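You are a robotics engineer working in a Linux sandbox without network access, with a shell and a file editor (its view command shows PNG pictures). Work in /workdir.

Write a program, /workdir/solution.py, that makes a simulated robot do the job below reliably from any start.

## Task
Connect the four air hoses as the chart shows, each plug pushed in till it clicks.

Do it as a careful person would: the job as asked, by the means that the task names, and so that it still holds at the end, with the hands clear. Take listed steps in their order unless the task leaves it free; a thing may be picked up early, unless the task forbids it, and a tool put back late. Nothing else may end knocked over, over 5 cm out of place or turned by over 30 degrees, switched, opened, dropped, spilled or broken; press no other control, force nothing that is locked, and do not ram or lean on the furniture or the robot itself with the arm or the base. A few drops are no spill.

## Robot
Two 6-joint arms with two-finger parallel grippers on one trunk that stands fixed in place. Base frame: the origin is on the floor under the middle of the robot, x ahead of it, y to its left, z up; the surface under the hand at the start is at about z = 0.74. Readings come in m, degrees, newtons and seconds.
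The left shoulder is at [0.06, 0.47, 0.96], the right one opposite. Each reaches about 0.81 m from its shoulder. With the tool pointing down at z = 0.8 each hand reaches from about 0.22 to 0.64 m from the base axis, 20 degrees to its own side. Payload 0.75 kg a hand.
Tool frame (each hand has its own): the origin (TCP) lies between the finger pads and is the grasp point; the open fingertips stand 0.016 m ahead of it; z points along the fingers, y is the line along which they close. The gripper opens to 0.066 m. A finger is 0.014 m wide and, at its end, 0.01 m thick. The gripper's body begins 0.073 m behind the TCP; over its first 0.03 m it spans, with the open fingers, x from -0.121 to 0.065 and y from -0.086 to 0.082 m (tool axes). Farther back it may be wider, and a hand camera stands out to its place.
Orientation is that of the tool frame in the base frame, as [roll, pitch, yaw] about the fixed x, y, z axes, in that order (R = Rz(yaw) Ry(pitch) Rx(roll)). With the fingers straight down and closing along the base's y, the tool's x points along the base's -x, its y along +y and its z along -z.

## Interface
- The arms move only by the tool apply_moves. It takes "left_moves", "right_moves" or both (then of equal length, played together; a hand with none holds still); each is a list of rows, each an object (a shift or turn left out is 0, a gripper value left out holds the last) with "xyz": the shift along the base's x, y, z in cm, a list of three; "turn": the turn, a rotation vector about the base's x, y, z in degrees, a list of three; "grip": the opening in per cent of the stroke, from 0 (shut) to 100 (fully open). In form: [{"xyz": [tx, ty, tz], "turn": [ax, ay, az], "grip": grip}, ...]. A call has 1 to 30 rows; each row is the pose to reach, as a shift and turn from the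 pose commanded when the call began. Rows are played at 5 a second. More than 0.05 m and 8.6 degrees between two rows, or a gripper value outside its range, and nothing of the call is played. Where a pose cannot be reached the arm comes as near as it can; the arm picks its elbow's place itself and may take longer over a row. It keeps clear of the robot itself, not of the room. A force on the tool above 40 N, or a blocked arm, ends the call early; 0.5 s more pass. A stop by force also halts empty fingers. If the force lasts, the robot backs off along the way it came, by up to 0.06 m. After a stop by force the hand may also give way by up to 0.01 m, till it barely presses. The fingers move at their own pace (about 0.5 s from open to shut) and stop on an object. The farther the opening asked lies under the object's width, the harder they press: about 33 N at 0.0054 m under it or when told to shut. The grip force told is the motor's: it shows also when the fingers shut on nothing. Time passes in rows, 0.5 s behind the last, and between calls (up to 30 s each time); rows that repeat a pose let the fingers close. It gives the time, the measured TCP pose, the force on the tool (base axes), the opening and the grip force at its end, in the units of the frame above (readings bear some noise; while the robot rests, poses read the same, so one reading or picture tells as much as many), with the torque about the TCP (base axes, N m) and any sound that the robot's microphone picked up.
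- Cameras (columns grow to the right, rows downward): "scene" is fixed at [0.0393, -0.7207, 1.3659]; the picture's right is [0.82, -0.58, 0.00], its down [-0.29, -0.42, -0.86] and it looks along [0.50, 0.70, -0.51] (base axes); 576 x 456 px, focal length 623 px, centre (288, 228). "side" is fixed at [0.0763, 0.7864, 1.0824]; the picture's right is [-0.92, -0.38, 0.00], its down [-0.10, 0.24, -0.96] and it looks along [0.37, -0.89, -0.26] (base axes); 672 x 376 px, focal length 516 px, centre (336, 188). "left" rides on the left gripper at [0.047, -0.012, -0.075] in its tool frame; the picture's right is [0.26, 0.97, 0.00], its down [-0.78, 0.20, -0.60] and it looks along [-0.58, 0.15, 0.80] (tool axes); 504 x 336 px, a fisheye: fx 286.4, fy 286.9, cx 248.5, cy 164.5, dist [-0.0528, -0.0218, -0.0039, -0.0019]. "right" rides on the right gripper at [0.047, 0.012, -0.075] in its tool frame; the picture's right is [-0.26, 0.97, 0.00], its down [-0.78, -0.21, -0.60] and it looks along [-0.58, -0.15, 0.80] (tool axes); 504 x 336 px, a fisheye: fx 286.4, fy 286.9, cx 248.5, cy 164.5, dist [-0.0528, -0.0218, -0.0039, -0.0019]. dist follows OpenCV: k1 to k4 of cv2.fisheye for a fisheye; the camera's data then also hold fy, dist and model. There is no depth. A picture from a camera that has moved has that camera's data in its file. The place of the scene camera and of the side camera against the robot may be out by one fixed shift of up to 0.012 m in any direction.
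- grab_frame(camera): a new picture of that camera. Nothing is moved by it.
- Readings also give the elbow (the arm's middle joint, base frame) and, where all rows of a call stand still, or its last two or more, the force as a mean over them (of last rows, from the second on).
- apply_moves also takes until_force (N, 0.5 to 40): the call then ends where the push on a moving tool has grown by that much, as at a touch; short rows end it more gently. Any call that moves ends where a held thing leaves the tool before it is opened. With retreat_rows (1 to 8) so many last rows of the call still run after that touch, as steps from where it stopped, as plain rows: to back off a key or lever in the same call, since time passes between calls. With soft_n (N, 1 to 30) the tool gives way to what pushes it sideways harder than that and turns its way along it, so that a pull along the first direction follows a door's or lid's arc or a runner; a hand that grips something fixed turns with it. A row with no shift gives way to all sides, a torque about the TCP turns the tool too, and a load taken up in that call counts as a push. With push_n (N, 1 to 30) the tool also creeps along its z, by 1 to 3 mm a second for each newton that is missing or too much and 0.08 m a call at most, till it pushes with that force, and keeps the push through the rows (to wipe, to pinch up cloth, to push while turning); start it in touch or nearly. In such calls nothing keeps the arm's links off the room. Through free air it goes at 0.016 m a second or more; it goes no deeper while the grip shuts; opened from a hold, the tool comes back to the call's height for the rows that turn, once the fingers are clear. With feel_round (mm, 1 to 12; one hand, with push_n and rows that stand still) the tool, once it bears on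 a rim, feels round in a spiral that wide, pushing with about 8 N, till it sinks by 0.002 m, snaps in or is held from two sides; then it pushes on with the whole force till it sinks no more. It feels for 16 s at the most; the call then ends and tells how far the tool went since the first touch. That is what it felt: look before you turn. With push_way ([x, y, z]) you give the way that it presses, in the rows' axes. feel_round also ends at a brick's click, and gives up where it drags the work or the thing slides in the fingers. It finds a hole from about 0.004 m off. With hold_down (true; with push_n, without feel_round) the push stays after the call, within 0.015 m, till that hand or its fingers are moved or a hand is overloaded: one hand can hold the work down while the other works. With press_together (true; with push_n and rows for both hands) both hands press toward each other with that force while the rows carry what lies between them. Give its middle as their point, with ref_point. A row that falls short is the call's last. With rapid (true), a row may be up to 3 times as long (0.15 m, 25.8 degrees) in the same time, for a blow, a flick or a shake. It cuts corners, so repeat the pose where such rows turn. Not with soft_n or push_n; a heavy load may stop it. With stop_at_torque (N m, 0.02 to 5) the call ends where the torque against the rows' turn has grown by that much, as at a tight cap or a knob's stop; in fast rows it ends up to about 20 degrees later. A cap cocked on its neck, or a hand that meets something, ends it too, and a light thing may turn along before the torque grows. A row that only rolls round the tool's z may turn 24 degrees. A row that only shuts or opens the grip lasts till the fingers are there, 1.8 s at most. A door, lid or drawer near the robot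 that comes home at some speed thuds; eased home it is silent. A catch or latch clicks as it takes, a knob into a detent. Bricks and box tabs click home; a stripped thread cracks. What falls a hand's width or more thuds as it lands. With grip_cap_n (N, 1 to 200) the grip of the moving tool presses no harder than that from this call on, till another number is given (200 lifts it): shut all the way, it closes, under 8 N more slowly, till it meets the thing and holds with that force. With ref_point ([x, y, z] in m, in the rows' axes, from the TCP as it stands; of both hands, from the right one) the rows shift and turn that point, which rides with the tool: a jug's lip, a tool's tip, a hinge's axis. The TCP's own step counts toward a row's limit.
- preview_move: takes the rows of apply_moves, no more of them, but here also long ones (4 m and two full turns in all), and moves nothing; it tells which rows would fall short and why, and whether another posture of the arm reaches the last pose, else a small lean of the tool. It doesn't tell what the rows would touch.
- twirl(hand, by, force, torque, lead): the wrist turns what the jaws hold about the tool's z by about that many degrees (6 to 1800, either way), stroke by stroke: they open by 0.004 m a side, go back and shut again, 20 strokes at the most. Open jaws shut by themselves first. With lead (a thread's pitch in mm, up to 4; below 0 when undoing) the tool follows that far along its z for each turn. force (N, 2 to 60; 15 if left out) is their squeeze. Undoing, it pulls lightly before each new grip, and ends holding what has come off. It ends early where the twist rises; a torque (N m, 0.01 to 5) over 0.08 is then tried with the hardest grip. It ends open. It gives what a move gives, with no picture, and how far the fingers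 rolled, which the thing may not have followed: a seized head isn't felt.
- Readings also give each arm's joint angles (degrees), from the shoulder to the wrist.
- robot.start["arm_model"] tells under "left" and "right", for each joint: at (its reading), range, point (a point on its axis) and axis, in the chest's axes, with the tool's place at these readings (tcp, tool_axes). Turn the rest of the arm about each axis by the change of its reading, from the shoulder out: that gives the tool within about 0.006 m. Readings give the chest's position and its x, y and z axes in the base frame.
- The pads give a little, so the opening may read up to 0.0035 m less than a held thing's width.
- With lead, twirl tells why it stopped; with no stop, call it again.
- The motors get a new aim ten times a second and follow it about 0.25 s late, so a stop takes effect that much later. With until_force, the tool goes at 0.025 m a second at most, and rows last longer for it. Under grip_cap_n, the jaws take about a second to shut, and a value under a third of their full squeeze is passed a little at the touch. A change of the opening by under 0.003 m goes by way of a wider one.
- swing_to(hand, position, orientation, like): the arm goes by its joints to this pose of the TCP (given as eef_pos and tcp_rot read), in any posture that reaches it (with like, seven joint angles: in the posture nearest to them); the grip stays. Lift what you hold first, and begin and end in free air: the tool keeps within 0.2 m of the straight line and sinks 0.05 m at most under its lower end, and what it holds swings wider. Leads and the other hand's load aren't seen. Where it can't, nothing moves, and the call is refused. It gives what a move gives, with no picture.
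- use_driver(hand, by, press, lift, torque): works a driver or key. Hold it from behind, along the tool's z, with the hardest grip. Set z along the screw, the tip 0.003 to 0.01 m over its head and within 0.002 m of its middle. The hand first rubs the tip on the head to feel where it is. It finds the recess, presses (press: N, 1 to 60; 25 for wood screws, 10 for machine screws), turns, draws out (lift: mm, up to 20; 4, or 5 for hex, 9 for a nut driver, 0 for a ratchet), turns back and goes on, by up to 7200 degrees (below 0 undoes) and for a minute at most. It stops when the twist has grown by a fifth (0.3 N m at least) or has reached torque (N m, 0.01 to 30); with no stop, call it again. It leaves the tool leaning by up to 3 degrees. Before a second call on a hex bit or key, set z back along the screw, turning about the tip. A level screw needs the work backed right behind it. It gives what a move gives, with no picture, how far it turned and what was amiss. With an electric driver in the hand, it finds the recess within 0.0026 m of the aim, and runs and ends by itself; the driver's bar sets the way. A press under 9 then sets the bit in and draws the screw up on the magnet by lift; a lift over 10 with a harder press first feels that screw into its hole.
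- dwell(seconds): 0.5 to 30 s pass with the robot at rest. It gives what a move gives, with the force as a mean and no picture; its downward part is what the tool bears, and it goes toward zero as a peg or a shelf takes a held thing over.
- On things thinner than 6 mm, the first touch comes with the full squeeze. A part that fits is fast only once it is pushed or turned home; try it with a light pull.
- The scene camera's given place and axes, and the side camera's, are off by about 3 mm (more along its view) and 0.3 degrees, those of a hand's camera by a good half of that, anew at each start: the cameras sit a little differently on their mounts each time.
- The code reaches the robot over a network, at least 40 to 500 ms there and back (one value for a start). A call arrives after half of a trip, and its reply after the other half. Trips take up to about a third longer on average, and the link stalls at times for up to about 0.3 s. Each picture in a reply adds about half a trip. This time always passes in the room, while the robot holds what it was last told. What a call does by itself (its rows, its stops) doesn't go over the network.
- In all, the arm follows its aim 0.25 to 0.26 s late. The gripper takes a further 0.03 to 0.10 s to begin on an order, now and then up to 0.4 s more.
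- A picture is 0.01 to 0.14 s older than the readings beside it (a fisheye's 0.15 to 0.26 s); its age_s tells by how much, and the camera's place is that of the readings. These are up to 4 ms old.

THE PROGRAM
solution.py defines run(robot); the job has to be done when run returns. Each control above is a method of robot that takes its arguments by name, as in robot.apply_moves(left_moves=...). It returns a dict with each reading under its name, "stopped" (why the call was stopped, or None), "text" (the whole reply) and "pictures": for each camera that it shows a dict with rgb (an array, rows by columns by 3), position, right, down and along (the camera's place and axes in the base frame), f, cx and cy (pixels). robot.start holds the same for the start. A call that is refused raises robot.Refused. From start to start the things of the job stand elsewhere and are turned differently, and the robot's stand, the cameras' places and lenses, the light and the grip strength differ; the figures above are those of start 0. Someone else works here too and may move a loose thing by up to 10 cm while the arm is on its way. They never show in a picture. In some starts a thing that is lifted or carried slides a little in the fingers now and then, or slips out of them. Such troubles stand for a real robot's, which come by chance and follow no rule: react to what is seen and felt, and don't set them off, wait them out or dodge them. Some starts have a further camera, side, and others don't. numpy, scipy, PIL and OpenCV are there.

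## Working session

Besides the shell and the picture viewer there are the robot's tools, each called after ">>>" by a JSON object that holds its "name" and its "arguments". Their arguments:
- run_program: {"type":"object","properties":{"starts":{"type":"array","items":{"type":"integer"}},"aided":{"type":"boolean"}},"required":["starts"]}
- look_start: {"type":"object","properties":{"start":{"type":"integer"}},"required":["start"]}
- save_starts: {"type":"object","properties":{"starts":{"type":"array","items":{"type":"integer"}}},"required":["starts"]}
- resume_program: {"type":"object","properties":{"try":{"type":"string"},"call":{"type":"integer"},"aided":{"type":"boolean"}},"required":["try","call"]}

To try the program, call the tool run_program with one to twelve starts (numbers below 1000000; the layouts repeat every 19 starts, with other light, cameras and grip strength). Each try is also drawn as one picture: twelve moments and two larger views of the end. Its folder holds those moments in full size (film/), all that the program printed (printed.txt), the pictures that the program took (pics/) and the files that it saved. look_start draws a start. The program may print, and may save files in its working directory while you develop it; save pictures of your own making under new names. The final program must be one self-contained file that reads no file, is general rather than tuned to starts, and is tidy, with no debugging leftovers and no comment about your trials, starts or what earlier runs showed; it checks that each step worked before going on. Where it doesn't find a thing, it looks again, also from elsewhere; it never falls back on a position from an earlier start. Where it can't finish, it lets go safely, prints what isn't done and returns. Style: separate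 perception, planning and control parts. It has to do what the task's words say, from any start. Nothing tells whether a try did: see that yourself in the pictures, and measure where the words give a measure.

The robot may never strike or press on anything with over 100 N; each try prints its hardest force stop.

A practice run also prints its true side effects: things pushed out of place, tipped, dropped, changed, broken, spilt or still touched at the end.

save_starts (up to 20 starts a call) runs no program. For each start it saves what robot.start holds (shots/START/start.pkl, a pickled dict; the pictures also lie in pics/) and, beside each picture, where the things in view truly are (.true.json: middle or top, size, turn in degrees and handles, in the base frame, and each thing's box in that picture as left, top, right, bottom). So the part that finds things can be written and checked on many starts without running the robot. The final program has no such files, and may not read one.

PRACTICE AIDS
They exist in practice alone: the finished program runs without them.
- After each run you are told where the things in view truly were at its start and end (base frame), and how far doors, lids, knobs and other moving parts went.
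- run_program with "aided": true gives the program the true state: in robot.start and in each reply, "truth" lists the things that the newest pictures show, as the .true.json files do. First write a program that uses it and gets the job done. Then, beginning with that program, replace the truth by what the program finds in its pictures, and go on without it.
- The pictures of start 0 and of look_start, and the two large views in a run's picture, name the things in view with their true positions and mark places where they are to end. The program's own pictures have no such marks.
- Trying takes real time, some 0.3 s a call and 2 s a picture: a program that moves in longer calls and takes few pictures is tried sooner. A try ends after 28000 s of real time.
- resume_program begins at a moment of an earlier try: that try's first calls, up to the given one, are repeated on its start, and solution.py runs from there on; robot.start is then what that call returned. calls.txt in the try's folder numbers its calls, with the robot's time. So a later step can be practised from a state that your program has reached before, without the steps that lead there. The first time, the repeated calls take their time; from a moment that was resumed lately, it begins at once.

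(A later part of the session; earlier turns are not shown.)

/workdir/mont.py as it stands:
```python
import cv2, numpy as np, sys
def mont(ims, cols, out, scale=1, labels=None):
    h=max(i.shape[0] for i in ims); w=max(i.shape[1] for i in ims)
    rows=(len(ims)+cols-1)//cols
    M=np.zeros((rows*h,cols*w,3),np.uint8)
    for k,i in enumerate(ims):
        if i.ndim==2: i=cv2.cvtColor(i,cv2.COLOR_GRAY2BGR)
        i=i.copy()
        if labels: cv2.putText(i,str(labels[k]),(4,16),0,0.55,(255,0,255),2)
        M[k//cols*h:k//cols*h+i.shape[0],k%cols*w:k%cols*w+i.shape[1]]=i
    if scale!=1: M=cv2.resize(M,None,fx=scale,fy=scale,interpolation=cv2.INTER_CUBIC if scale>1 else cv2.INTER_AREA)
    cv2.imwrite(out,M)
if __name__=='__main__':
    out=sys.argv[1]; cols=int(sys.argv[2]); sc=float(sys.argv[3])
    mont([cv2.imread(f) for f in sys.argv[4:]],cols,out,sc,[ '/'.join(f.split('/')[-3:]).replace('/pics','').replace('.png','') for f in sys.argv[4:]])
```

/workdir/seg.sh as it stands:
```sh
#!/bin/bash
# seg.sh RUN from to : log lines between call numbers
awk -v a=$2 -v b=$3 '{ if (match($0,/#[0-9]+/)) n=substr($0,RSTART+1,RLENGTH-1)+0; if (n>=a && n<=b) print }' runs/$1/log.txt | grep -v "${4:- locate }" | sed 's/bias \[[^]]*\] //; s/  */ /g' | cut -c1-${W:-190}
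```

```bash
cd /workdir && cat src/p2_plugs.py
```

```text
# --- plugs ----------------------------------------------------------------------------

@dataclass(eq=False)
class Plug:
    """A loose plug. lead is the evidence that its pose's x points at the nipple."""
    colour: str
    pose: np.ndarray
    lead: float
    seen_from: float
    port: int = None


def reversed_pose(pose):
    return pose @ frame(turn(Z, np.pi))


def near_metal(picture, pose):
    """Corners round the nipple or ferrule, whichever is on the camera's side of the barrel."""
    end = np.sign(carry(inverse(pose), picture.camera[:3, 3])[0])
    return carry(pose, prism(0.0048, end * BARREL_HALF, end * 0.03))


def barrel_outline(picture, colour, visible):
    """The outline of a barrel, for fit_outline; visible(points, pixels) tells what may be used."""
    def outline(pose):
        corners = picture.project(carry(pose, BARREL))
        hull = cv2.convexHull(corners.astype(np.float32), returnPoints=False).ravel()
        points, normals = [], []
        for first, second in zip(hull, np.roll(hull, -1)):
            edge = corners[second] - corners[first]
            count = int(np.linalg.norm(edge) / 2.2 + 0.3)
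            normal = unit(edge[::-1] * (1, -1))
            normal *= np.sign(normal @ (corners[first] - corners.mean(axis=0)))
            for share in (np.arange(count) + 0.75) / (count + 0.5):
                points.append(BARREL[first] + share * (BARREL[second] - BARREL[first]))
                normals.append(normal)
        points, normals = np.reshape(points, (-1, 3)), np.reshape(normals, (-1, 2))
        pixels = picture.project(carry(pose, points))
        metal = picture.silhouette(near_metal(picture, pose))
        keep = visible(carry(pose, points), pixels + 1.5 * normals) & (sample(metal * 1.0, pixels) < 0.5)
        return points[keep], normals[keep], np.full(keep.sum(), colour)
    return outline


def match_barrel(picture, evidence, poses, leeway):
    """Of barrels that share a middle, the one that best covers the evidence, shifted by up to
    leeway pixels: its pose, the pixel of its middle and the share that it covers."""
    middle = picture.project(poses[0][:3, 3])
    outlines = [picture.project(carry(pose, BARREL)) - middle for pose in poses]
    rim = max(2, round(picture.focal[0] * 0.003 / picture.range_to(poses[0][:3, 3])))
    half = int(np.abs(outlines).max()) + rim + 1
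    size = 2 * (half + leeway) + 1
    shift = np.float32([[1, 0, half + leeway - middle[0]], [0, 1, half + leeway - middle[1]]])
    patch = cv2.warpAffine(evidence, shift, (size, size))
    best = (None, None, -np.inf)
    for pose, outline in zip(poses, outlines):
        inside = fill_hull(np.zeros((2 * half + 1,) * 2, np.uint8), outline + half) > 0
        metal = fill_hull(np.zeros((2 * half + 1,) * 2, np.uint8),
                          picture.project(near_metal(picture, pose)) - middle + half) > 0
        template = ((1.5 * inside - 0.5 * grown(inside, rim)) * ~(metal & inside)).astype(np.float32)
        scores = cv2.matchTemplate(patch, template, cv2.TM_CCORR)
        _, score, _, place = cv2.minMaxLoc(scores)
        if score > best[2]:
            best, area = (pose, middle + np.array(place) - leeway, score), (template > 0).sum()
    return best[0], best[1], best[2] / area


def colour_evidence(picture, colour):
    """1 where the colour shows, -1 where it doesn't, 0 where that can't be told."""
    unsure = picture.hidden | picture.other_colours(colour)
    return np.where(picture.masks[colour], 1, np.where(unsure, 0, -1)).astype(np.float32)


def hose_lead(picture, colour, pose):
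    """From -1 to 1: how much more hose shows behind the barrel than ahead of it."""
    barrel = picture.silhouette(carry(pose, BARREL))
    level = np.percentile(picture.layers[colour][barrel], 60)
    covered = grown(barrel, 2) * 1.0
    along, across = np.meshgrid(np.linspace(0.025, 0.042, 8), np.linspace(-1, 1, 9), indexing="ij")
    shares = []
    for end in (-1, 1):
        stub = np.dstack([end * along, across * (0.002 + 0.3 * (along - 0.025)), -0.15 * (along - 0.025)])
        pixels = picture.project(carry(pose, stub))
        seen = (picture.shows(pixels, 1) & (sample(covered, pixels) == 0)).all(axis=1)
        strength = np.clip((sample(picture.layers[colour], pixels).max(axis=1) / level - 0.12) / 0.25, 0, 1)
        shares.append(np.where(seen, strength, 0.5).mean())
    return shares[0] - shares[1]


FLAT_SPREAD = np.diag(np.r_[0.006, 0.006, 0.0012, 1e-4, np.radians([3, 15])] ** 2)
PROPPED_SPREAD = np.diag(np.r_[0.008, 0.008, 0.008, np.radians([8, 12, 15])] ** 2)


def fit_lying_plug(picture, colour, rough, radius):
    """A plug's pose near a rough one, flat on the table or else propped up on something; or None."""
    outline = barrel_outline(picture, colour, lambda points, at: picture.shows(at, 2))
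    reaches = (max(3, round(radius / 4)), 3, 2, 2)
    fit = fit_outline(picture, outline, rough, FLAT_SPREAD, reaches)
    if radius > 10 and not (fit and fit.support > 0.7):
        propped = fit_outline(picture, outline, rough, PROPPED_SPREAD, reaches[:1] + reaches)
        if (propped and -0.002 < propped.pose[2, 3] - rough[2, 3] < 0.02
                and propped.support > 0.1 + (fit.support if fit else 0)):
            fit = propped
    return fit.pose if fit and fit.support > 0.6 and fit.edges > 2 * radius else None


def find_lying_plugs(picture, colour, allowed):
    """The plugs of one colour that lie on the table, among the allowed pixels."""
    level = TABLE_Z + BARREL_RADIUS
    evidence = colour_evidence(picture, colour)
    solid = picture.masks[colour] | (bridged(picture.masks[colour], 9) & picture.other_colours(colour))
    thickness = cv2.distanceTransform((solid & allowed).astype(np.uint8), cv2.DIST_L2, 5)
    pixels = np.argwhere(thickness > 2.1)[:, ::-1]
    places = picture.on_level(pixels, level)
    radii = picture.focal[0] * BARREL_RADIUS / picture.range_to(places)
    fullness = thickness[pixels[:, 1], pixels[:, 0]] / radii
    plugs = []
    for _ in range(8):
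        if not len(pixels) or fullness.max() < 0.47:
            break
        peak = np.minimum(fullness, 1.1).argmax()
        poses = [lying_pose(*places[peak, :2], yaw) for yaw in np.radians(np.arange(0, 180, 10))]
        pose, middle, covered = match_barrel(picture, evidence, poses, int(1.5 * radii[peak]))
        pose = frame(pose[:3, :3], picture.on_level(middle, level))
        used = grown(picture.silhouette(carry(pose, BARREL)), 2)
        fullness[used[pixels[:, 1], pixels[:, 0]]] = fullness[peak] = 0
        pose = fit_lying_plug(picture, colour, pose, radii[peak]) if covered > 0.5 else None
        if pose is not None:
            evidence[used] = 0
            lead = hose_lead(picture, colour, pose)
            plugs.append(Plug(colour, pose if lead >= 0 else reversed_pose(pose), abs(lead),
                              picture.range_to(pose[:3, 3])))
    return plugs


HELD_SPREAD = np.diag(np.r_[0.003, 0.0015, 0.003, np.radians([4, 8, 1.5])] ** 2)
BLUR_GROWTH = 1.013  # A barrel's outline shows this much too large, and so too near.


@dataclass
class Hold:
    """A plug's pose in the tool's frame; firm if it was measured and lies well between the pads."""
    pose: np.ndarray
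    firm: bool


def fit_rolled_barrel(picture, colour, expected, spread, visible):
    """The best fit of a near barrel whose turn about its axis is unsure, or None."""
    level = np.median(picture.layers[colour][picture.silhouette(carry(expected, BARREL))])
    outline = barrel_outline(picture, colour, visible)
    best, needed = None, 0.5
    for roll in np.radians([0, 15, -15]):
        fit = fit_outline(picture, outline, expected @ frame(turn(X, roll)), spread, (7, 5, 3, 2, 2),
                          faintest=0.1 * level)
        if fit and fit.support > needed:
            best, needed = fit, fit.support + 0.04
    return best


def find_held_plug(picture, colour, expected, opening):
    """How the plug sits between the fingers, or None if it isn't there."""
    eye = carry(inverse(picture.tool), picture.camera[:3, 3])

    def visible(points, pixels):
        sight = carry(inverse(picture.tool), points) - eye
        share = (np.sign(eye[1]) * (opening / 2 - 0.001) - eye[1]) / (sight[:, 1] + 1e-9)
        x, _, z = (eye + share[:, None] * sight).T
        behind_finger = (share > 0) & (z < 0.0175) & (np.abs(x) < 0.0075 + 0.3 * (0.016 - z))
        return ~behind_finger & np.all((pixels > 2) & (pixels < np.array(picture.shape[::-1]) - 3), axis=1)

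    poses = [picture.tool @ frame(turn(Y, pitch) @ expected[:3, :3], expected[:3, 3])
             for pitch in np.radians(np.arange(-40, 41, 8))]
    pose, middle, covered = match_barrel(picture, colour_evidence(picture, colour), poses, 35)
    if covered < 0.4:
        return None
    pose = frame(pose[:3, :3], picture.camera[:3, 3] + picture.rays(middle) * picture.range_to(pose[:3, 3]))
    fit = fit_rolled_barrel(picture, colour, pose, HELD_SPREAD, visible)
    held = inverse(picture.tool) @ (fit.pose if fit else pose)
    axis, place = held[:3, 0], eye + BLUR_GROWTH * (held[:3, 3] - eye)
    firm = (fit is not None and opening < 0.0174 and abs(axis[1]) < 0.1
            and abs(place[0]) < 0.012 and place[2] < 0.017)
    return Hold(held_pose(axis, place), firm)


SEATED_SPREAD = np.diag(np.r_[0.003, 0.0005, 0.0005, np.radians([6, 1.5, 1.5])] ** 2)


def shows_port(picture, fixture, port):
    """Whether a plug in this port would show near, whole and from the side."""
    pose = port_pose(fixture, port)
    sight = carry(inverse(pose), picture.camera[:3, 3])
    return (np.linalg.norm(sight) < 0.24 and abs(unit(sight)[0]) < 0.85
            and picture.shows(picture.project(carry(pose, BARREL))).mean() > 0.8)


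def find_seated_plug(picture, colour, fixture, port):
    """How deep the tip of a plug of this colour is in the port, or None if there is none."""
    def coverage(depth):
        inside = picture.silhouette(carry(port_pose(fixture, port, depth), BARREL)) & ~picture.hidden
        return picture.masks[colour][inside].mean() if inside.any() else 0

    depth = max(np.arange(NIPPLE_LENGTH, 0, -0.002), key=coverage)
    if coverage(depth) < 0.5:
        return None
    fit = fit_rolled_barrel(picture, colour, port_pose(fixture, port, depth), SEATED_SPREAD,
                            lambda points, pixels: picture.shows(pixels, 2))
    return carry(inverse(fixture) @ fit.pose, PLUG_TIP * X)[0] if fit else depth


class Bench:
    """What is known of the table: the loose plugs, the plugs that are home and where hoses lie."""

    CELL = 0.002
    CORNER = np.array([0.16, -0.6])

    def __init__(self):
        self.loose = []
        self.home = {}
        self.fresh = set()
        cells = np.dstack(np.mgrid[:250, :600])
        self.grid = np.dstack([self.CORNER + self.CELL * cells, np.full(cells.shape[:2], TABLE_Z + 0.003)])
        self.hoses = {colour: np.zeros(cells.shape[:2], bool) for colour in COLOURS}
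        self.surveyed = np.zeros(cells.shape[:2], bool)

    def disturb(self):
        """Things may have moved: nothing counts as freshly seen any more."""
        self.fresh.clear()
        self.surveyed[:] = False

    def seat(self, port, colour):
        self.loose = [plug for plug in self.loose if plug.port != port]
        self.home[port] = colour

    def wanted(self, colour):
        return 2 - list(self.home.values()).count(colour)

    def accounted_for(self):
        """Whether every plug that isn't home has been seen since the last thing was moved."""
        return all(sum(plug.colour == colour and plug in self.fresh for plug in self.loose)
                   >= self.wanted(colour) for colour in COLOURS)

    def worth_of_pictures(self, fixture):
        """A function that tells how much a picture would add about the loose plugs."""
        stale = [plug.pose[:3, 3] for plug in self.loose if plug not in self.fresh]
        missing = sum(map(self.wanted, COLOURS)) - len(self.loose)
        cells = self.grid[::8, ::8][~self.surveyed[::8, ::8]]
        cells = cells[(np.abs(cells[:, 0] - fixture[0, 3] + 0.15) < 0.15) & (np.abs(cells[:, 1]) < 0.45)]
        points = np.vstack([*stale, cells])
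        weights = np.r_[np.ones(len(stale)), np.full(len(cells), (0.1 + missing) / 400)]
        return lambda picture: weights @ (picture.shows(picture.project(points), 14)
                                          & (picture.range_to(points) < 0.46))

    def _standing_things(self, picture, fixture):
        """The pixels where the fixture, a plug that is home or what lies beyond them shows."""
        covered = fixture_silhouette(picture, fixture)
        for port in self.home:
            covered |= picture.silhouette(carry(port_pose(fixture, port), 1.15 * BARREL))
        pixels = np.dstack(np.mgrid[:picture.shape[0]:4, :picture.shape[1]:4][::-1])
        places = picture.on_level(pixels, TABLE_Z)
        beyond = (carry(inverse(fixture), places)[..., 0] > 0.05) | (picture.range_to(places) > 0.6)
        beyond = cv2.resize(beyond.astype(np.uint8), picture.shape[::-1], interpolation=cv2.INTER_NEAREST)
        return covered | (beyond > 0)

    def update(self, picture, fixture):
        """Take in what a picture shows of the table; returns the plugs in it."""
        covered = self._standing_things(picture, fixture)
        found = [plug for colour in COLOURS if self.wanted(colour)
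                 for plug in find_lying_plugs(picture, colour, ~covered)]
        for plug in found:
            covered |= grown(picture.silhouette(carry(plug.pose, BARREL)), 3)
        self._update_hoses(picture, covered)
        found = self._merge(found)
        self.fresh.update(found)
        self.loose = [plug for plug in self.loose if plug in found or not self._gone(picture, plug)]
        for colour in COLOURS:
            plugs = sorted((plug for plug in self.loose if plug.colour == colour),
                           key=lambda plug: (plug not in self.fresh, plug.seen_from))
            self.loose = [plug for plug in self.loose if plug not in plugs[self.wanted(colour):]]
        return [plug for plug in found if plug in self.loose]

    def _merge(self, sightings):
        """The known plugs that the sightings belong to; the rest become known."""
        gaps = np.array([[min(0.03, distance(seen.pose, plug.pose) + (seen.colour != plug.colour))
                          for plug in self.loose] for seen in sightings]).reshape(len(sightings), len(self.loose))
        known = {row: self.loose[column] for row, column in zip(*linear_sum_assignment(gaps))
                 if gaps[row, column] < 0.03}
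        for row, plug in known.items():
            seen = sightings[row]
            alike = plug.pose[:3, 0] @ seen.pose[:3, 0]
            lead = seen.lead + (np.sign(alike) * min(plug.lead, 1.5) if abs(alike) > 0.7 else 0)
            if not (plug in self.fresh and plug.seen_from < 0.7 * seen.seen_from and alike * lead > 0
                    and distance(plug.pose, seen.pose) < 0.01):
                plug.pose = seen.pose if lead >= 0 else reversed_pose(seen.pose)
                plug.seen_from = seen.seen_from
            plug.lead = abs(lead)
        self.loose += [seen for row, seen in enumerate(sightings) if row not in known]
        return [known.get(row, seen) for row, seen in enumerate(sightings)]

    @staticmethod
    def _gone(picture, plug):
        """Whether the picture shows the plug's place, and too little of its colour there."""
        corners = carry(plug.pose, BARREL)
        if picture.range_to(plug.pose[:3, 3]) > 0.5 or not picture.shows(picture.project(corners)).all():
            return False
        return picture.masks[plug.colour][picture.silhouette(corners)].mean() < 0.3

    def _update_hoses(self, picture, covered):
        pixels = picture.project(self.grid)
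        steep = picture.range_to(self.grid) < min(0.5, 2.4 * (picture.camera[2, 3] - TABLE_Z))
        seen = steep & picture.shows(pixels) & (picture.flattened(covered, self.grid) == 0)
        self.surveyed |= seen
        for colour in COLOURS:
            self.hoses[colour][seen] = picture.flattened(picture.traces[colour], self.grid)[seen] > 0.5

    def clutter(self, points, colours=COLOURS):
        """The share of these places on the table where a hose of these colours lies."""
        cells = np.round((points[:, :2] - self.CORNER) / self.CELL).astype(int)
        rows, columns = np.clip(cells, 0, np.array(self.grid.shape[:2]) - 1).T
        return np.any([self.hoses[colour][rows, columns] for colour in colours], axis=0).mean()
```

```bash
cd /workdir && ls runs | tail -8; for s in 0 1 5 9 16 17; do cat runs/011_start$s/printed.txt | cut -c1-900; echo; done; W=200 ./seg.sh 011_start9 140 230 | head -120
```

```text
010_start1
010_start9
011_start0
011_start1
011_start16
011_start17
011_start5
011_start9
chart#34 g7R lay g7R click r1L lay r1L click y6R click g3R click r5L click b0L click y2R NOCLICK #250 press_seated (2, 'yellow', np.float64(0.011012940284712613)) click b4L #267 Setback: the left arm didn't get where it should. #269 Setback: the left arm didn't get where it should. b4L #277 Setback: the left arm didn't get where it should. #279 Setback: the left arm didn't get where it should. b4L #287 Setback: the left arm didn't get where it should. #289 Setback: the left arm didn't get where it should. b4L click inspect t=588

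chart#35 g7R click r1L lay r1L click y6R lay y6R click b0L click r5L miss click b4L click g3R lay g3L click y2L #291 Setback: the yellow plug doesn't stay where it is seen. y2L #302 Setback: the fingers closed to 0.1 mm, not on the yellow plug alone. y2L lay y2L click inspect t=594

chart#39 r1L lay r1L click b0L click y6R click g7R #142 Setback: the right arm: stopped in row 5 (right hand): the held thing left the tool; the commanded pose is now g7R #157 Setback: the right arm: stopped in row 5 (right hand): the held thing left the tool; the commanded pose is now g3R click g7R click b4L click y2R lay y2L click r5L click inspect t=536

chart#44 b0L click r1L click y6R lay y6R click g7R #159 Setback: the right arm: stopped in row 4 (right hand): the held thing left the tool; the commanded pose is now g7R #173 Setback: the fingers closed to 0.2 mm, not on the green plug alone. g7R #190 Setback: the fingers closed to 0.0 mm, not on the green plug alone. g7R #203 Setback: the fingers closed to 0.0 mm, not on the green plug alone. g7R #214 Setback: the green plug doesn't stay where it is seen. g7R #225 Setback: the green plug doesn't stay where it is seen. g3R lay g3R miss click y2R lay y2L click r5L lay r5R click g7R click inspect b4L click inspect t=784

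chart#42 g7R lay g7R miss click r1L lay #111 Setback: there is no clear way for the left hand. lay #112 Setback: the left arm: stopped in row 4 (left hand): the force on the tool passed its limit at 46 N (the readi b0L click r1L lay r1L click y6R click b4L click r5L lay r5R click g3R miss click y2R click inspect t=616

chart#41 r1L lay r1L lay r1L click y6R miss click g7R click r5L lay r5R click b0L click g3R miss miss click y2R #274 Setback: the fingers closed to 2.4 mm, not on the yellow plug alone. y2R click b4L NOCLICK #323 press_seated (4, 'blue', np.float64(0.010692125929713067)) click inspect t=586

 #140 r t=243 [ 519.56 -174. 787.49] miss [-1.24 -0.33 -0.37] F [-8.4 -7.5 2.6] w 0.0157
 #141 press 5 miss [ 0.24 0.26 -0.32] [-0.11 -0.22 -0.18] lack [-0.91 -0.52 -0.99 0.16 -0.04 -0.36] F [-13.9 -7.7 4.2] w 0.0157
 ENTER True [ 7.26 0.39 -0.18] nudge [0. 0.]
 #142 press 9 miss [-1.9 0.36 -0.51] [-0.16 0.04 0.11] lack [-1.6 -0.4 -1.54 -0.41 -0.21 -0.5 ] F [-17.5 -7.9 5.5] w 0.0157
 #143 heard: snap
 #143 press 14 miss [-0.06 0.3 -0.28] [-0.22 -0.08 -0.06] lack [-2.22 -0.65 -1.48 -0.77 -0.43 -0.11] F [-22.2 -8.8 2.9] w 0.0157
 #144 press 0 miss [-0.18 0.2 0.02] [-0.02 -0.06 -0.06] lack [-0.05 -1.25 -0.31 -0.01 -0.19 -0.01] F [-0.4 -1.1 -2.1] w 0.0157
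 PUSH True [13.78 0.24 0.06]
 #145 grip 0.026 0.0266 F [ 2.2 2.8 -2. ] (0.5374 -0.1732 0.7879) yaw 179.3 pitch -29.6
 #146 r t=252 [ 515.58 -172.99 827.42] miss [0.47 0.36 0.41] F [ 9.6 6.8 -6.2] w 0.0266
 #147 PORTS {6: np.float64(13.5)}
 #148 r t=256 [ 339.82 -200.03 950.43] miss [-0.22 -0.02 0.43] F [ 7.3 8.6 -1. ] w 0.0663
 #149 plugs r5 0.417 0.095 0.748 -66 l2.2; y 0.415 -0.097 0.748 96 l1.0; g3 0.471 -0.144 0.748 103 l2.1; b4 0.355 0.051 0.748 -108 l2.2 
 #150 r t=260 [ 320.8 -200.08 940.91] miss [ 0.84 -0.13 0.92] F [ 4.3 5.3 -0.3] w 0.0663
 #151 plugs r5 0.416 0.093 0.748 -66 l2.3; y 0.415 -0.097 0.748 96 l2.0; g3 0.470 -0.145 0.748 102 l2.1; g7 0.524 -0.127 0.748 110 l2.1; b4 0.355 0.050 0.748 -104 l1.8 
STEP #151 ('green', '(0.5242 -0.1266 0.7480) yaw 110.0 pitch -0.6', "(7, 'right', 0.028, 8, -28, 0) cost 15.7 crowd 4.0 direct 0")
 known g7 0.524 -0.127 0.748 110 l2.1; g3 0.470 -0.145 0.748 102 l2.1; b4 0.355 0.050 0.748 -104 l1.8; r5 0.416 0.093 0.748 -66 l2.3; y2 0.415 -0.097 0.748 96 l2.0 stale []
 #152 r t=269 [ 492.39 -154.29 822.97] miss [ 1.04 -0.78 -0.62] F [-8.5 -5.3 2.9] w 0.0401
 #153 plugs r5 0.416 0.094 0.748 -66 l1.7; g7 0.524 -0.128 0.749 109 l2.2; g3 0.470 -0.145 0.749 102 l1.6 
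 REGARD (7, 'right', 0.028, 8, -28, 0) cost 15.7 crowd 4.0 direct 0 (0.5240 -0.1276 0.7485) yaw 108.5 pitch -1.1
 #154 r t=274 [ 508.15 -141.14 784.46] miss [-0.32 -0.22 0.21] F [-7.8 -6.2 3.5] w 0.0279
 #155 plugs r5 0.416 0.089 0.748 -66 l1.6; g7 0.523 -0.128 0.749 108 l2.1 
 REGARD (7, 'right', 0.028, 8, -28, 0) cost 15.6 crowd 3.9 direct 0 (0.5232 -0.1280 0.7487) yaw 107.7 pitch -1.7
 #156 r t=279 [ 516.44 -133.95 767.8 ] miss [0.84 1.59 1.04] F [-5.1 -3.2 3.4] w 0.0279
 #157 r t=280 [ 517.63 -133.15 764.08] miss [0.61 1.42 0.43] F [-8.3 -6.5 3. ] w 0.0189
 #158 grip 0 0.0138 F [-5.9 -4.6 6.4] (0.5187 -0.1325 0.7649) yaw -68.3 pitch -7.4
!! Setback: the right arm: stopped in row 4 (right hand): the held thing left the tool; the commanded pose is now the measured one.
 #160 grip 0.026 0.0263 F [-8.2 -7.4 2.1] (0.5184 -0.1323 0.7769) yaw -68.2 pitch -7.1
 #162 r t=286 [ 500.82 -143.95 817.05] miss [0.32 0.85 0.84] F [10.7 7.1 -6.6] w 0.0263
 #163 r t=290 [319.04 -58.97 939.69] miss [-0.91 0.98 -0.3 ] F [-0.4 0.3 -6.2] w 0.0662
 #164 plugs r5 0.417 0.094 0.748 -65 l2.5; y2 0.416 -0.098 0.748 97 l2.5; g7 0.552 -0.121 0.748 97 l2.5; g3 0.471 -0.146 0.748 103 l2.4; b4 0.357 0.051 0.748 -105 l2.4 
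STEP #164 ('green', '(0.5515 -0.1212 0.7480) yaw 97.3 pitch -0.3', "(7, 'right', 0.031, 28, -28, -45) cost 19.5 crowd 3.2 direct 0")
 known g7 0.552 -0.121 0.748 97 l2.5; g3 0.471 -0.146 0.748 103 l2.4; b4 0.357 0.051 0.748 -105 l2.4; r5 0.417 0.094 0.748 -65 l2.5; y2 0.416 -0.098 0.748 97 l2.5 stale []
 #165 r t=297 [ 499.63 -134.28 814.72] miss [ 0.66 -1.02 -0.11] F [2. 2.2 3.7] w 0.0401
 #166 plugs g7 0.550 -0.121 0.749 96 l2.2 
 REGARD (7, 'right', 0.031, 28, -28, -45) cost 16.3 crowd 0.0 direct 0 (0.5496 -0.1209 0.7487) yaw 96.2 pitch 0.7
 #167 r t=301 [ 525.1 -126.86 779.68] miss [-0.08 0.26 -0.07] F [-7.7 -6.7 4.3] w 0.0312
 #168 plugs g7 0.550 -0.120 0.748 93 l2.1 
 #169 r t=306 [ 523.81 -132.65 782.42] miss [-0.38 0.04 -0.13] F [-6.3 -5.3 5. ] w 0.0312
 #170 plugs g7 0.548 -0.122 0.749 94 l1.9; g3 0.469 -0.145 0.749 102 l2.0 
 REGARD (7, 'right', 0.028, 22, -28, -30) cost 16.5 crowd 0.0 direct 0 (0.5482 -0.1218 0.7490) yaw 93.8 pitch -0.4
 #171 r t=311 [ 535.81 -125.67 766.85] miss [-0.22 1.35 -0.24] F [-9.2 -7.2 3.4] w 0.0278
 #172 r t=312 [ 540.19 -124.97 766.88] miss [2.06 1.5 2.9 ] F [-8.4 -7. 5.2] w 0.019
 #173 grip 0 0.0002 F [-4.2 -4. 5.6] (0.5416 -0.1225 0.7693) yaw -104.9 pitch -19.8
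!! Setback: the fingers closed to 0.2 mm, not on the green plug alone.
 #174 grip 0.026 0.0263 F [-0.7 1.4 3.3] (0.5411 -0.1231 0.7673) yaw -105.3 pitch -19.9
 #175 r t=316 [ 515.96 -129.48 804.42] miss [0.19 0.39 0.57] F [ 9.4 7.6 -7.7] w 0.0263
 #176 r t=320 [318.95 -59.17 940.59] miss [-1. 0.78 0.6 ] F [ 1.4 0.1 -6.3] w 0.0661
 #177 plugs r5 0.416 0.094 0.748 -66 l2.5; y2 0.416 -0.098 0.748 97 l2.5; g3 0.471 -0.146 0.748 103 l2.5; g7 0.558 -0.123 0.748 87 l2.5; b4 0.357 0.050 0.748 -106 l2.3 
STEP #177 ('green', '(0.5584 -0.1228 0.7480) yaw 86.7 pitch -0.3', "(7, 'right', 0.028, 22, -28, -45) cost 18.5 crowd 0.0 direct 0")
 known g7 0.558 -0.123 0.748 87 l2.5; g3 0.471 -0.146 0.748 103 l2.5; b4 0.357 0.050 0.748 -106 l2.3; r5 0.416 0.094 0.748 -66 l2.5; y2 0.416 -0.098 0.748 97 l2.5 stale []
 #178 r t=325 [ 510.76 -116.42 823.66] miss [2.76 1.73 3.37] F [-0.1 0.1 3.3] w 0.0399
 #179 plugs g7 0.557 -0.122 0.749 86 l2.1 
 REGARD (7, 'right', 0.024, 22, -28, -45) cost 17.2 crowd 0.0 direct 0 (0.5567 -0.1224 0.7488) yaw 86.0 pitch -1.3
 #180 r t=329 [ 536.1 -121.53 778.32] miss [ 0.53 -0.22 -0.69] F [-8.8 -8.9 3.7] w 0.0238
 #181 plugs g7 0.558 -0.122 0.748 91 l2.0 
 #183 r t=340 [ 539.84 -123.91 778.93] miss [-0.68 1.44 -0.87] F [-9.6 -7.4 2.8] w 0.0238
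 #184 plugs g7 0.557 -0.123 0.748 87 l2.0 
 #186 r t=351 [ 528.83 -126.23 782.5 ] miss [-0.63 -1.3 -0.04] F [-6.7 -6.1 4.9] w 0.0238
 #187 plugs g7 0.558 -0.122 0.748 89 l2.0 
 REGARD (7, 'right', 0.028, 28, -28, -45) cost 18.2 crowd 0.0 direct 0 (0.5578 -0.1221 0.7480) yaw 88.7 pitch 0.4
 #188 r t=356 [ 542.12 -122.97 767.86] miss [-0.36 1.66 0.91] F [-8.7 -6.5 5.3] w 0.0279
 #189 r t=357 [ 544.62 -122.08 767.08] miss [-0.36 2.46 3.24] F [-10. -7.9 9.3] w 0.0189
 #190 grip 0 0.0 F [-5.2 -4.1 8.2] (0.5498 -0.1234 0.7711) yaw -121.9 pitch -25.2
!! Setback: the fingers closed to 0.0 mm, not on the green plug alone.
 #191 grip 0.026 0.0258 F [-5.8 -6.3 5. ] (0.5467 -0.1232 0.7655) yaw -122.2 pitch -24.6
 #192 r t=361 [ 518.23 -123.63 801.49] miss [-0.18 0.68 1.05] F [ 9.2 8.2 -8.1] w 0.0259
 #193 r t=363 [317.65 -58.45 941.7 ] miss [-2.31 1.5 1.71] F [-0.6 -0.8 -4.8] w 0.0662
 #194 plugs r5 0.416 0.094 0.748 -65 l2.5; y2 0.415 -0.098 0.748 97 l2.5; g3 0.470 -0.146 0.748 103 l2.5; g7 0.562 -0.120 0.748 84 l2.5; b4 0.356 0.050 0.748 -105 l2.4 
STEP #194 ('green', '(0.5622 -0.1202 0.7480) yaw 84.1 pitch -0.0', "(7, 'right', 0.028, 16, -28, -45) cost 19.5 crowd 0.0 direct 0")
 known g7 0.562 -0.120 0.748 84 l2.5; g3 0.470 -0.146 0.748 103 l2.5; b4 0.356 0.050 0.748 -105 l2.4; r5 0.416 0.094 0.748 -65 l2.5; y2 0.415 -0.098 0.748 97 l2.5 stale []
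 #195 r t=370 [ 519.02 -108.2 821.44] miss [ 0.6 -1.46 -0.78] F [-7.6 -7.8 3. ] w 0.04
 #196 plugs g7 0.562 -0.120 0.749 83 l2.2 
 REGARD (7, 'right', 0.028, 16, -28, -45) cost 19.5 crowd 0.0 direct 0 (0.5619 -0.1200 0.7486) yaw 82.7 pitch -1.5
 #197 r t=374 [ 541.74 -113.56 784.24] miss [0.71 0.5 0.22] F [-12.3 -11.2 2.5] w 0.0281
 #198 plugs g7 0.561 -0.120 0.749 84 l2.0 
 #199 r t=380 [ 537.27 -121.48 776.97] miss [-0.09 -0.99 -1.14] F [-8. -7.6 4.8] w 0.0281
 #200 plugs g7 0.562 -0.119 0.748 82 l2.1 
 REGARD (7, 'right', 0.024, 28, -28, -45) cost 16.9 crowd 0.0 direct 0 (0.5617 -0.1192 0.7480) yaw 82.0 pitch -0.9
 #201 r t=384 [ 549.85 -117.46 765.77] miss [0.1 2.82 3.26] F [-10.1 -8.1 7. ] w 0.0242
 #202 r t=385 [ 551.25 -115.1 766.91] miss [-0.24 5.32 6.57] F [-9.8 -7.6 9.7] w 0.0201
 #203 grip 0 0.0 F [-9.5 -7. 12. ] (0.5534 -0.1142 0.7712) yaw -128.3 pitch -25.3
!! Setback: the fingers closed to 0.0 mm, not on the green plug alone.
 #204 grip 0.026 0.0258 F [-6.8 -6.1 7.8] (0.5518 -0.1148 0.7653) yaw -128.7 pitch -24.8
 #205 r t=389 [ 523.31 -111.7 801.73] miss [-0.22 1.3 1.41] F [ 9.7 9.8 -7.3] w 0.0261
 #206 r t=392 [320.04 -59.65 940.33] miss [0.09 0.3 0.34] F [ 6.1 11.4 -0.9] w 0.0659
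 #207 plugs r5 0.416 0.094 0.748 -64 l2.5; y2 0.415 -0.098 0.748 96 l2.5; g3 0.470 -0.146 0.748 103 l2.5; g7 0.562 -0.120 0.748 85 l2.5; b4 0.356 0.050 0.748 -105 l2.2 
STEP #207 ('green', '(0.5615 -0.1203 0.7480) yaw 85.2 pitch -0.1', "(7, 'right', 0.028, 22, -28, -45) cost 20.9 crowd 0.0 direct 0")
 known g7 0.562 -0.120 0.748 85 l2.5; g3 0.470 -0.146 0.748 103 l2.5; b4 0.356 0.050 0.748 -105 l2.2; r5 0.416 0.094 0.748 -64 l2.5; y2 0.415 -0.098 0.748 96 l2.5 stale []
 #208 r t=397 [ 511.97 -115.14 820.27] miss [ 0.74 -0.91 -0.03] F [-8.2 -7.9 3. ] w 0.0401
 #209 plugs g7 0.561 -0.120 0.749 87 l2.2 
 #210 r t=403 [ 508.74 -112.47 810.66] miss [-1.64 -0.68 -2.52] F [-2.5 -2.7 2.5] w 0.0401
 #211 plugs g7 0.561 -0.120 0.749 85 l2.4; g3 0.470 -0.145 0.749 102 l2.2 
 #212 r t=409 [ 506.46 -119.7 819.97] miss [1.11 0.64 2.34] F [ 9. 10.6 -6. ] w 0.0401
 #213 plugs g7 0.562 -0.120 0.748 88 l2.1 
 #214 r t=413 [ 516.52 -109.05 821.32] miss [-0.29 0.31 -0.9 ] F [ -9.2 -11.5 1.5] w 0.0401
!! Setback: the green plug doesn't stay where it is seen.
 #215 grip 0.026 0.026 F [ -9.6 -10.9 2.8] (0.5167 -0.1088 0.8216) yaw -129.0 pitch -13.8
 #216 r t=416 [ 492.77 -101.54 860.58] miss [-1.05 0.9 0.72] F [10.8 12.4 -4.2] w 0.026
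 #217 r t=418 [319.25 -58.96 940.5 ] miss [-0.7 0.99 0.51] F [ 7.9 12.1 -1.1] w 0.0658
 #218 plugs r5 0.416 0.094 0.748 -66 l2.5; y2 0.416 -0.099 0.748 97 l2.5; g3 0.471 -0.146 0.748 103 l2.5; g7 0.562 -0.121 0.748 85 l2.5; b4 0.356 0.050 0.748 -106 l2.2 
STEP #218 ('green', '(0.5623 -0.1207 0.7480) yaw 84.9 pitch 0.0', "(7, 'right', 0.024, 28, 28, -140) cost 21.9 crowd 0.0 direct 0")
 known g7 0.562 -0.121 0.748 85 l2.5; g3 0.471 -0.146 0.748 103 l2.5; b4 0.356 0.050 0.748 -106 l2.2; r5 0.416 0.094 0.748 -66 l2.5; y2 0.416 -0.099 0.748 97 l2.5 stale []
 #219 r t=425 [ 511.42 -110.49 812.25] miss [ 0.2 -0.19 -0.92] F [-6.2 -6.2 2.3] w 0.0401
 #220 plugs g7 0.561 -0.119 0.748 83 l2.3; g3 0.470 -0.144 0.749 102 l2.2 
 #221 r t=431 [ 507.88 -118.29 814.36] miss [-0.8 0.41 1.17] F [ 9.3 11.3 -5.6] w 0.0401
 #222 plugs g7 0.562 -0.120 0.748 87 l2.2 
 #223 r t=436 [ 516.22 -109.24 821.31] miss [-0.93 -0.49 -0.91] F [-11.5 -9.8 0.2] w 0.0401
 #224 plugs g7 0.561 -0.121 0.749 84 l2.3 
 #225 r t=440 [ 504.66 -120.32 818.16] miss [-0.34 0.1 0.53] F [ 9.4 10.8 -5.6] w 0.0401
!! Setback: the green plug doesn't stay where it is seen.
 #226 grip 0.026 0.026 F [ 8.6 9.5 -4.4] (0.5045 -0.1199 0.8187) yaw -126.5 pitch -24.5
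 #227 r t=442 [ 476.65 -118.85 852.9 ] miss [ 0.44 -0.07 -0.74] F [ 8.4 9.2 -4.9] w 0.026
 #228 r t=445 [317.55 -58.37 941.08] miss [-2.4 1.58 1.09] F [ 0.6 -0.7 -5.6] w 0.066
 #229 plugs r5 0.416 0.094 0.748 -65 l2.5; y2 0.415 -0.098 0.748 97 l2.5; g7 0.561 -0.120 0.748 84 l2.5; g3 0.470 -0.145 0.748 102 l2.4; b4 0.356 0.051 0.748 -105 l2.4 
STEP #229 ('green', '(0.4700 -0.1453 0.7479) yaw 102.1 pitch 0.7', "(3, 'right', 0.028, 28, -7, 0) cost 4.3 crowd 1.6 direct 1")
 known g7 0.561 -0.120 0.748 84 l2.5; g3 0.470 -0.145 0.748 102 l2.4; b4 0.356 0.051 0.748 -105 l2.4; r5 0.416 0.094 0.748 -65 l2.5; y2 0.415 -0.098 0.748 97 l2.5 stale []
 #230 r t=451 [ 471.31 -188.23 820.44] miss [ 1.37 -1.12 0.24] F [2.1 0.6 3.7] w 0.04
```

```bash
cd /workdir && python3 t_view.py 011_start9:151,153,155,164,166,170 && cat runs/011_start9/calls.txt | sed -n 157,162p | cut -c1-300
```

```text
157 279.9 s apply_moves
158 281.1 s apply_moves
159 282.3 s apply_moves
160 283.5 s apply_moves
161 284.4 s swing_to
162 286.2 s apply_moves
```

View /workdir/v/a.png

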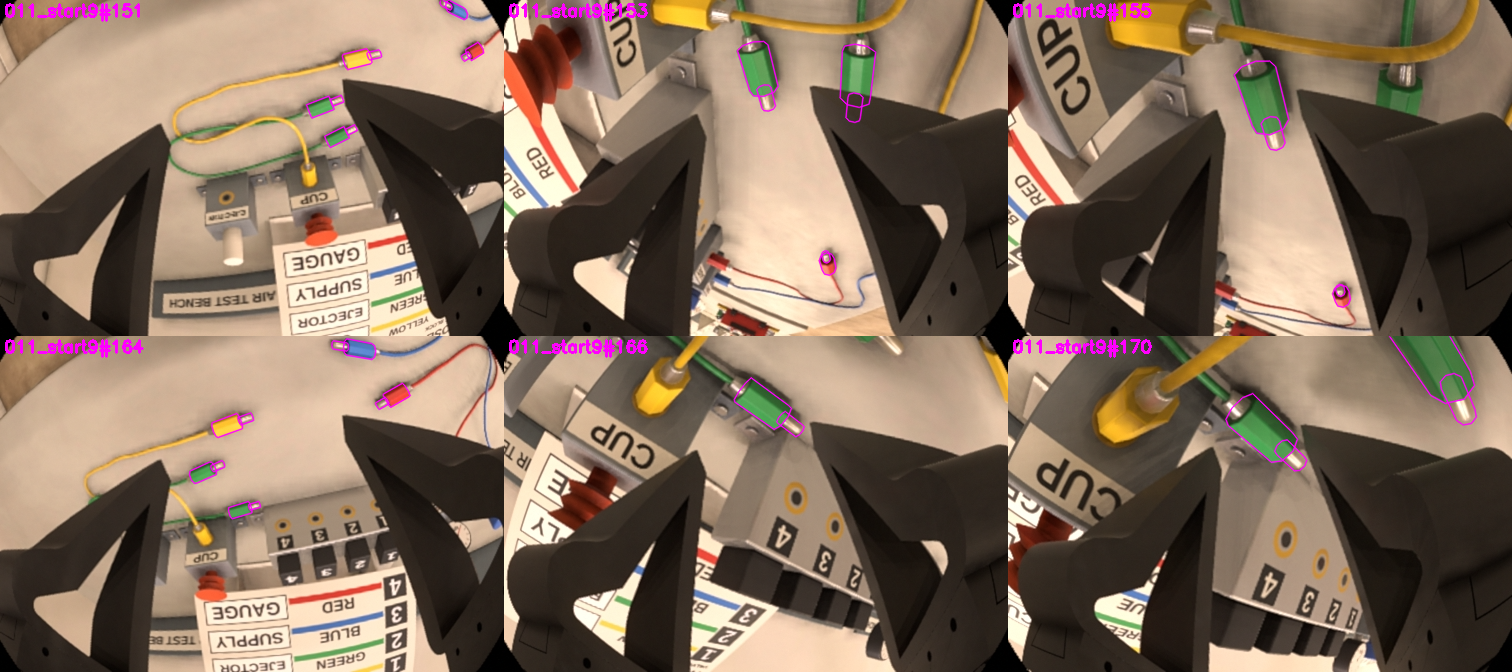

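```bash
cd /workdir && grep -A1 "^STEP" runs/011_start9/log.txt | cut -c1-330 | head -12; echo; W=200 ./seg.sh 011_start5 130 160
```

```text
STEP #47 ('blue', '(0.4072 0.0217 0.7480) yaw -115.6 pitch -0.5', "(0, 'left', 0.031, 28, 0, 0) cost 0.0 crowd 0.0 direct 1")
   known g7 0.523 -0.128 0.748 108 l2.4; y6 0.475 -0.050 0.748 99 l1.7; g3 0.472 -0.146 0.749 110 l2.4; b0 0.407 0.022 0.748 -116 l2.1; b4 0.353 0.042 0.748 -115 l1.6; r1 0.465 0.110 0.747 -68 l2.1; y2 0.419 -0.058 0.748 99 l1.7; r5 0.415 0.093 0.748 -69 l0.6 stale []
--
STEP #72 ('red', '(0.4681 0.1133 0.7480) yaw -68.7 pitch 0.4', "(1, 'left', 0.031, 28, 0, 0) cost 0.0 crowd 0.0 direct 1")
   known g7 0.524 -0.127 0.748 109 l1.8; y6 0.474 -0.050 0.748 99 l2.1; g3 0.470 -0.145 0.748 107 l1.8; b4 0.356 0.048 0.748 -106 l2.5; r1 0.468 0.113 0.748 -69 l2.5; y2 0.418 -0.059 0.748 98 l2.1; r5 0.416 0.093 0.748 -67 l1.6 stale []
--
STEP #99 ('yellow', '(0.4753 -0.0492 0.7479) yaw 98.2 pitch -0.3', "(6, 'right', 0.028, 16, 0, 0) cost 3.2 crowd 1.4 direct 1")
   known g7 0.525 -0.127 0.748 109 l2.1; y6 0.475 -0.049 0.748 98 l2.3; g3 0.472 -0.145 0.748 108 l2.1; b4 0.356 0.050 0.748 -104 l1.8; y2 0.419 -0.058 0.748 98 l2.5; r5 0.416 0.094 0.748 -66 l2.3 stale []
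--
STEP #125 ('yellow', '(0.3632 -0.0616 0.7476) yaw 125.6 pitch 0.3', "(6, 'right', 0.031, 28, 0, 0) cost 0.0 crowd 0.0 direct 1")
   known g7 0.525 -0.127 0.748 109 l2.5; y6 0.363 -0.062 0.748 126 l2.4; g3 0.472 -0.146 0.748 107 l2.5; b4 0.357 0.050 0.748 -105 l2.3; y2 0.411 -0.063 0.748 85 l2.5; r5 0.417 0.094 0.748 -65 l2.5 stale []
--

 #130 PORTS {6: np.float64(14.3)}
 #131 r t=233 [ 339.19 -199.12 948.73] miss [-0.83 0.88 -1.27] F [ 7.6 8. -1.2] w 0.0659
 #132 plugs r5 0.440 0.207 0.748 -29 l2.5; y 0.284 -0.069 0.748 89 l1.0; g3 0.394 -0.084 0.748 74 l2.5; g7 0.449 -0.099 0.748 75 l2.5; b4 0.320 0.090 0.748 -71 l2.1 
STEP #132 ('green', '(0.4487 -0.0986 0.7479) yaw 75.0 pitch -0.3', "(7, 'right', 0.028, 16, -21, 0) cost 9.4 crowd 4.0 direct 1")
 known r5 0.440 0.207 0.748 -29 l2.5; g7 0.449 -0.099 0.748 75 l2.5; g3 0.394 -0.084 0.748 74 l2.5; b4 0.320 0.090 0.748 -71 l2.1; y2 0.284 -0.069 0.748 89 l1.0 stale []
 #133 r t=238 [ 412.8 -114.55 825.66] miss [-0.95 1.09 1.18] F [0.9 1. 4.4] w 0.0399
 #134 plugs g7 0.448 -0.099 0.749 75 l2.2; g3 0.394 -0.085 0.749 75 l1.9 
 REGARD (7, 'right', 0.028, 16, -21, 0) cost 9.4 crowd 4.0 direct 1 (0.4480 -0.0990 0.7486) yaw 74.8 pitch -0.5
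 #135 r t=242 [ 431.42 -108.1 785.07] miss [-0.06 -0.24 0.97] F [-4.4 -5.3 3.3] w 0.0279
 #136 plugs g7 0.448 -0.099 0.749 74 l2.3 
 #137 r t=245 [ 435.34 -112.19 783.72] miss [0.06 0.49 0.78] F [-7.9 -8. 6.5] w 0.0277
 #138 plugs g7 0.448 -0.100 0.749 74 l2.4 
 REGARD (7, 'right', 0.028, 22, -14, 0) cost 7.4 crowd 4.0 direct 1 (0.4476 -0.0996 0.7492) yaw 74.4 pitch -1.3
 #139 r t=248 [ 442.56 -105.43 772.21] miss [1.02 1.31 7.26] F [-16.6 -13.7 18.9] w 0.0273
 #140 r t=249 [ 442.76 -103.63 766.59] miss [0.48 2.41 3.73] F [-8.3 -7.2 11.5] w 0.0191
 #141 grip 0 0.0142 F [-9.8 -8.1 11. ] (0.4447 -0.1027 0.7675) yaw -99.8 pitch -22.0
!! Setback: the right arm: stopped in row 5 (right hand): the held thing left the tool; the commanded pose is now the measured one.
 #143 grip 0.026 0.0257 F [-2.6 -2.8 -0.5] (0.4449 -0.1018 0.7923) yaw -99.9 pitch -22.1
 #145 r t=257 [ 430.09 -115.77 830.99] miss [-0.35 0.13 -1.56] F [ 6.2 8.2 -6.8] w 0.0257
 #146 r t=259 [ 339.62 -360.3 961.26] miss [-0.42 -0.28 1.26] F [ 8.3 4. -0.2] w 0.0662
 #147 l t=261 [339.43 197.85 950.31] miss [-0.53 -2.1 0.31] F [-6.1 5.6 -0.9] w 0.066
 #148 plugs r5 0.439 0.205 0.748 -27 l2.5; y2 0.283 -0.068 0.748 92 l1.6; g3 0.394 -0.085 0.748 76 l2.1; g7 0.457 -0.092 0.748 71 l2.2; b4 0.319 0.088 0.748 -73 l2.5 
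STEP #148 ('green', '(0.4568 -0.0918 0.7479) yaw 71.1 pitch -0.1', "(7, 'right', 0.028, 28, -14, -15) cost 13.9 crowd 4.0 direct 0")
 known r5 0.439 0.205 0.748 -27 l2.5; g7 0.457 -0.092 0.748 71 l2.2; g3 0.394 -0.085 0.748 76 l2.1; b4 0.319 0.088 0.748 -73 l2.5; y2 0.283 -0.068 0.748 92 l1.6 stale []
 #149 l t=269 [340.07 358.95 957.81] miss [ 0.13 -0.97 -2.19] F [ 7.7 -3.6 0.5] w 0.066
 #150 r t=272 [ 417.94 -115.55 821.04] miss [-1.07 1.03 0.53] F [-4.5 -5.6 3.9] w 0.0399
 #151 plugs g7 0.457 -0.091 0.748 71 l2.2; g3 0.394 -0.084 0.749 75 l2.0 
 REGARD (7, 'right', 0.028, 28, -14, -15) cost 13.9 crowd 4.0 direct 0 (0.4566 -0.0908 0.7483) yaw 71.2 pitch -0.9
 #152 r t=278 [ 438.55 -102.92 782.79] miss [-0.21 0.38 0.83] F [-6.5 -6.9 6.2] w 0.0279
 #153 plugs g7 0.456 -0.092 0.749 71 l2.0; g3 0.394 -0.085 0.750 75 l1.9 
 REGARD (7, 'right', 0.028, 28, -14, -15) cost 13.9 crowd 3.9 direct 0 (0.4558 -0.0915 0.7490) yaw 71.4 pitch -0.2
 #154 r t=283 [444.8 -94.34 768.08] miss [-2.32 4.11 3.26] F [-9.9 -8.5 12.4] w 0.0278
 #155 r t=284 [447.78 -94.41 766.21] miss [-0.4 3.37 3.47] F [-8.5 -6.5 9.4] w 0.0189
 #156 grip 0 0.0156 F [-6.1 -4.7 8.2] (0.4487 -0.0933 0.7670) yaw -115.4 pitch -27.8
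!! Setback: the right arm: stopped in row 5 (right hand): the held thing left the tool; the commanded pose is now the measured one.
 #158 grip 0.026 0.0258 F [0.3 0. 2.1] (0.4495 -0.0940 0.7909) yaw -115.2 pitch -28.2
 #160 r t=291 [ 430.7 -107.9 827.93] miss [ 1.19 -0.79 -1.12] F [ 7.3 7. -7.1] w 0.0258
```

```bash
cd /workdir && cat t_plan.py; ls shots | head -50; ls *.py
```

```text
import pickle,time,sys
src=''.join(open('src/'+f).read() for f in sorted(__import__('os').listdir('src')) if f[0]=='p')
exec(src)
from cam import truth
np.set_printoptions(precision=2,suppress=True,linewidth=190)
YC=dict(zip(range(19),[0,.1,-.05,0,-.1,.05,.05,.05,-.05,0,-.1,0,0,-.05,-.1,0,-.05,0,-.1]))
WIRING={'yellow':(2,6),'green':(3,7),'blue':(4,0),'red':(5,1)}
class R: pass
for n in map(int,sys.argv[1:]):
    r=R(); r.start=pickle.load(open(f'shots/{n}/start.pkl','rb')); job=Job(r); cal,b,pl=job.calibration,job.bench,job.planner
    cal.values[24]=(0.555 if n in(9,11,12,15,17) else 0.505)-0.53; cal.values[25]=YC[n]
    for t in truth(n):
        if 'plug' in t['name']:
            c=t['name'].split()[0]; yaw=np.radians((t['yaw']+90)%180-90+(90 if c in('yellow','green') else -90))
            b.loose.append(Plug(c,twisted(lying_pose(*t['centre'][:2],yaw),np.r_[-0.003,0,0,0,0,0]),1,0.2))
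    print('layout',n,cal.fixture[:2,3],len(job._views(LOOK_OUTS)),[sum(job._is_free(h,p) for p in calibration_poses(h,cal.fixture)) for h in HANDS],len(job._face_views((0.1,0.89,26))))
    for k in range(20):
        t=time.time(); st=pl.next_step(WIRING)
        if st is None: print('   STUCK' if b.loose else '   done',[(p.colour,p.pose[:2,3]) for p in b.loose]); break
        p,g=st; held=squared(inverse(g.tool)@p.pose); firm=abs(g.manner[4])<22
        a=firm and pl.approach(g.hand,p.port,held,True); t1=time.time()
        spot=None if a else pl.best_spot(p,g.hand,Hold(held,firm))
        print('  ',p.colour,p.pose[:2,3],'%.0f'%np.degrees(heading(p.pose)),g.manner,'%.1f'%g.cost,g.direct,'roll',a and round(np.degrees(a.roll)),'' if spot is None else ('spot',spot[:2,3],round(np.degrees(heading(spot)))),'%.1fs %.1fs'%(t1-t,time.time()-t1))
        pl.handed_over=None
        if a: b.loose.remove(p); b.home[p.port]=p.colour
        elif spot is None: print('NO SPOT'); break
        else: p.pose=spot; pl.handed_over=p.port
0
1
10
11
12
13
14
15
16
17
18
2
3
4
5
6
7
8
9
an1.py
an2.py
an3.py
an4.py
an5.py
an6.py
an7.py
an8.py
base_exp.py
cam.py
kin.py
mont.py
solution.py
sub.py
t_cal.py
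t_chart.py
t_chart2.py
t_chartgeo.py
t_dbg.py
t_enter.py
t_held.py
t_kin.py
t_kp.py
t_lack.py
t_look.py
t_plan.py
t_plug.py
t_rec.py
t_reg.py
t_view.py
```

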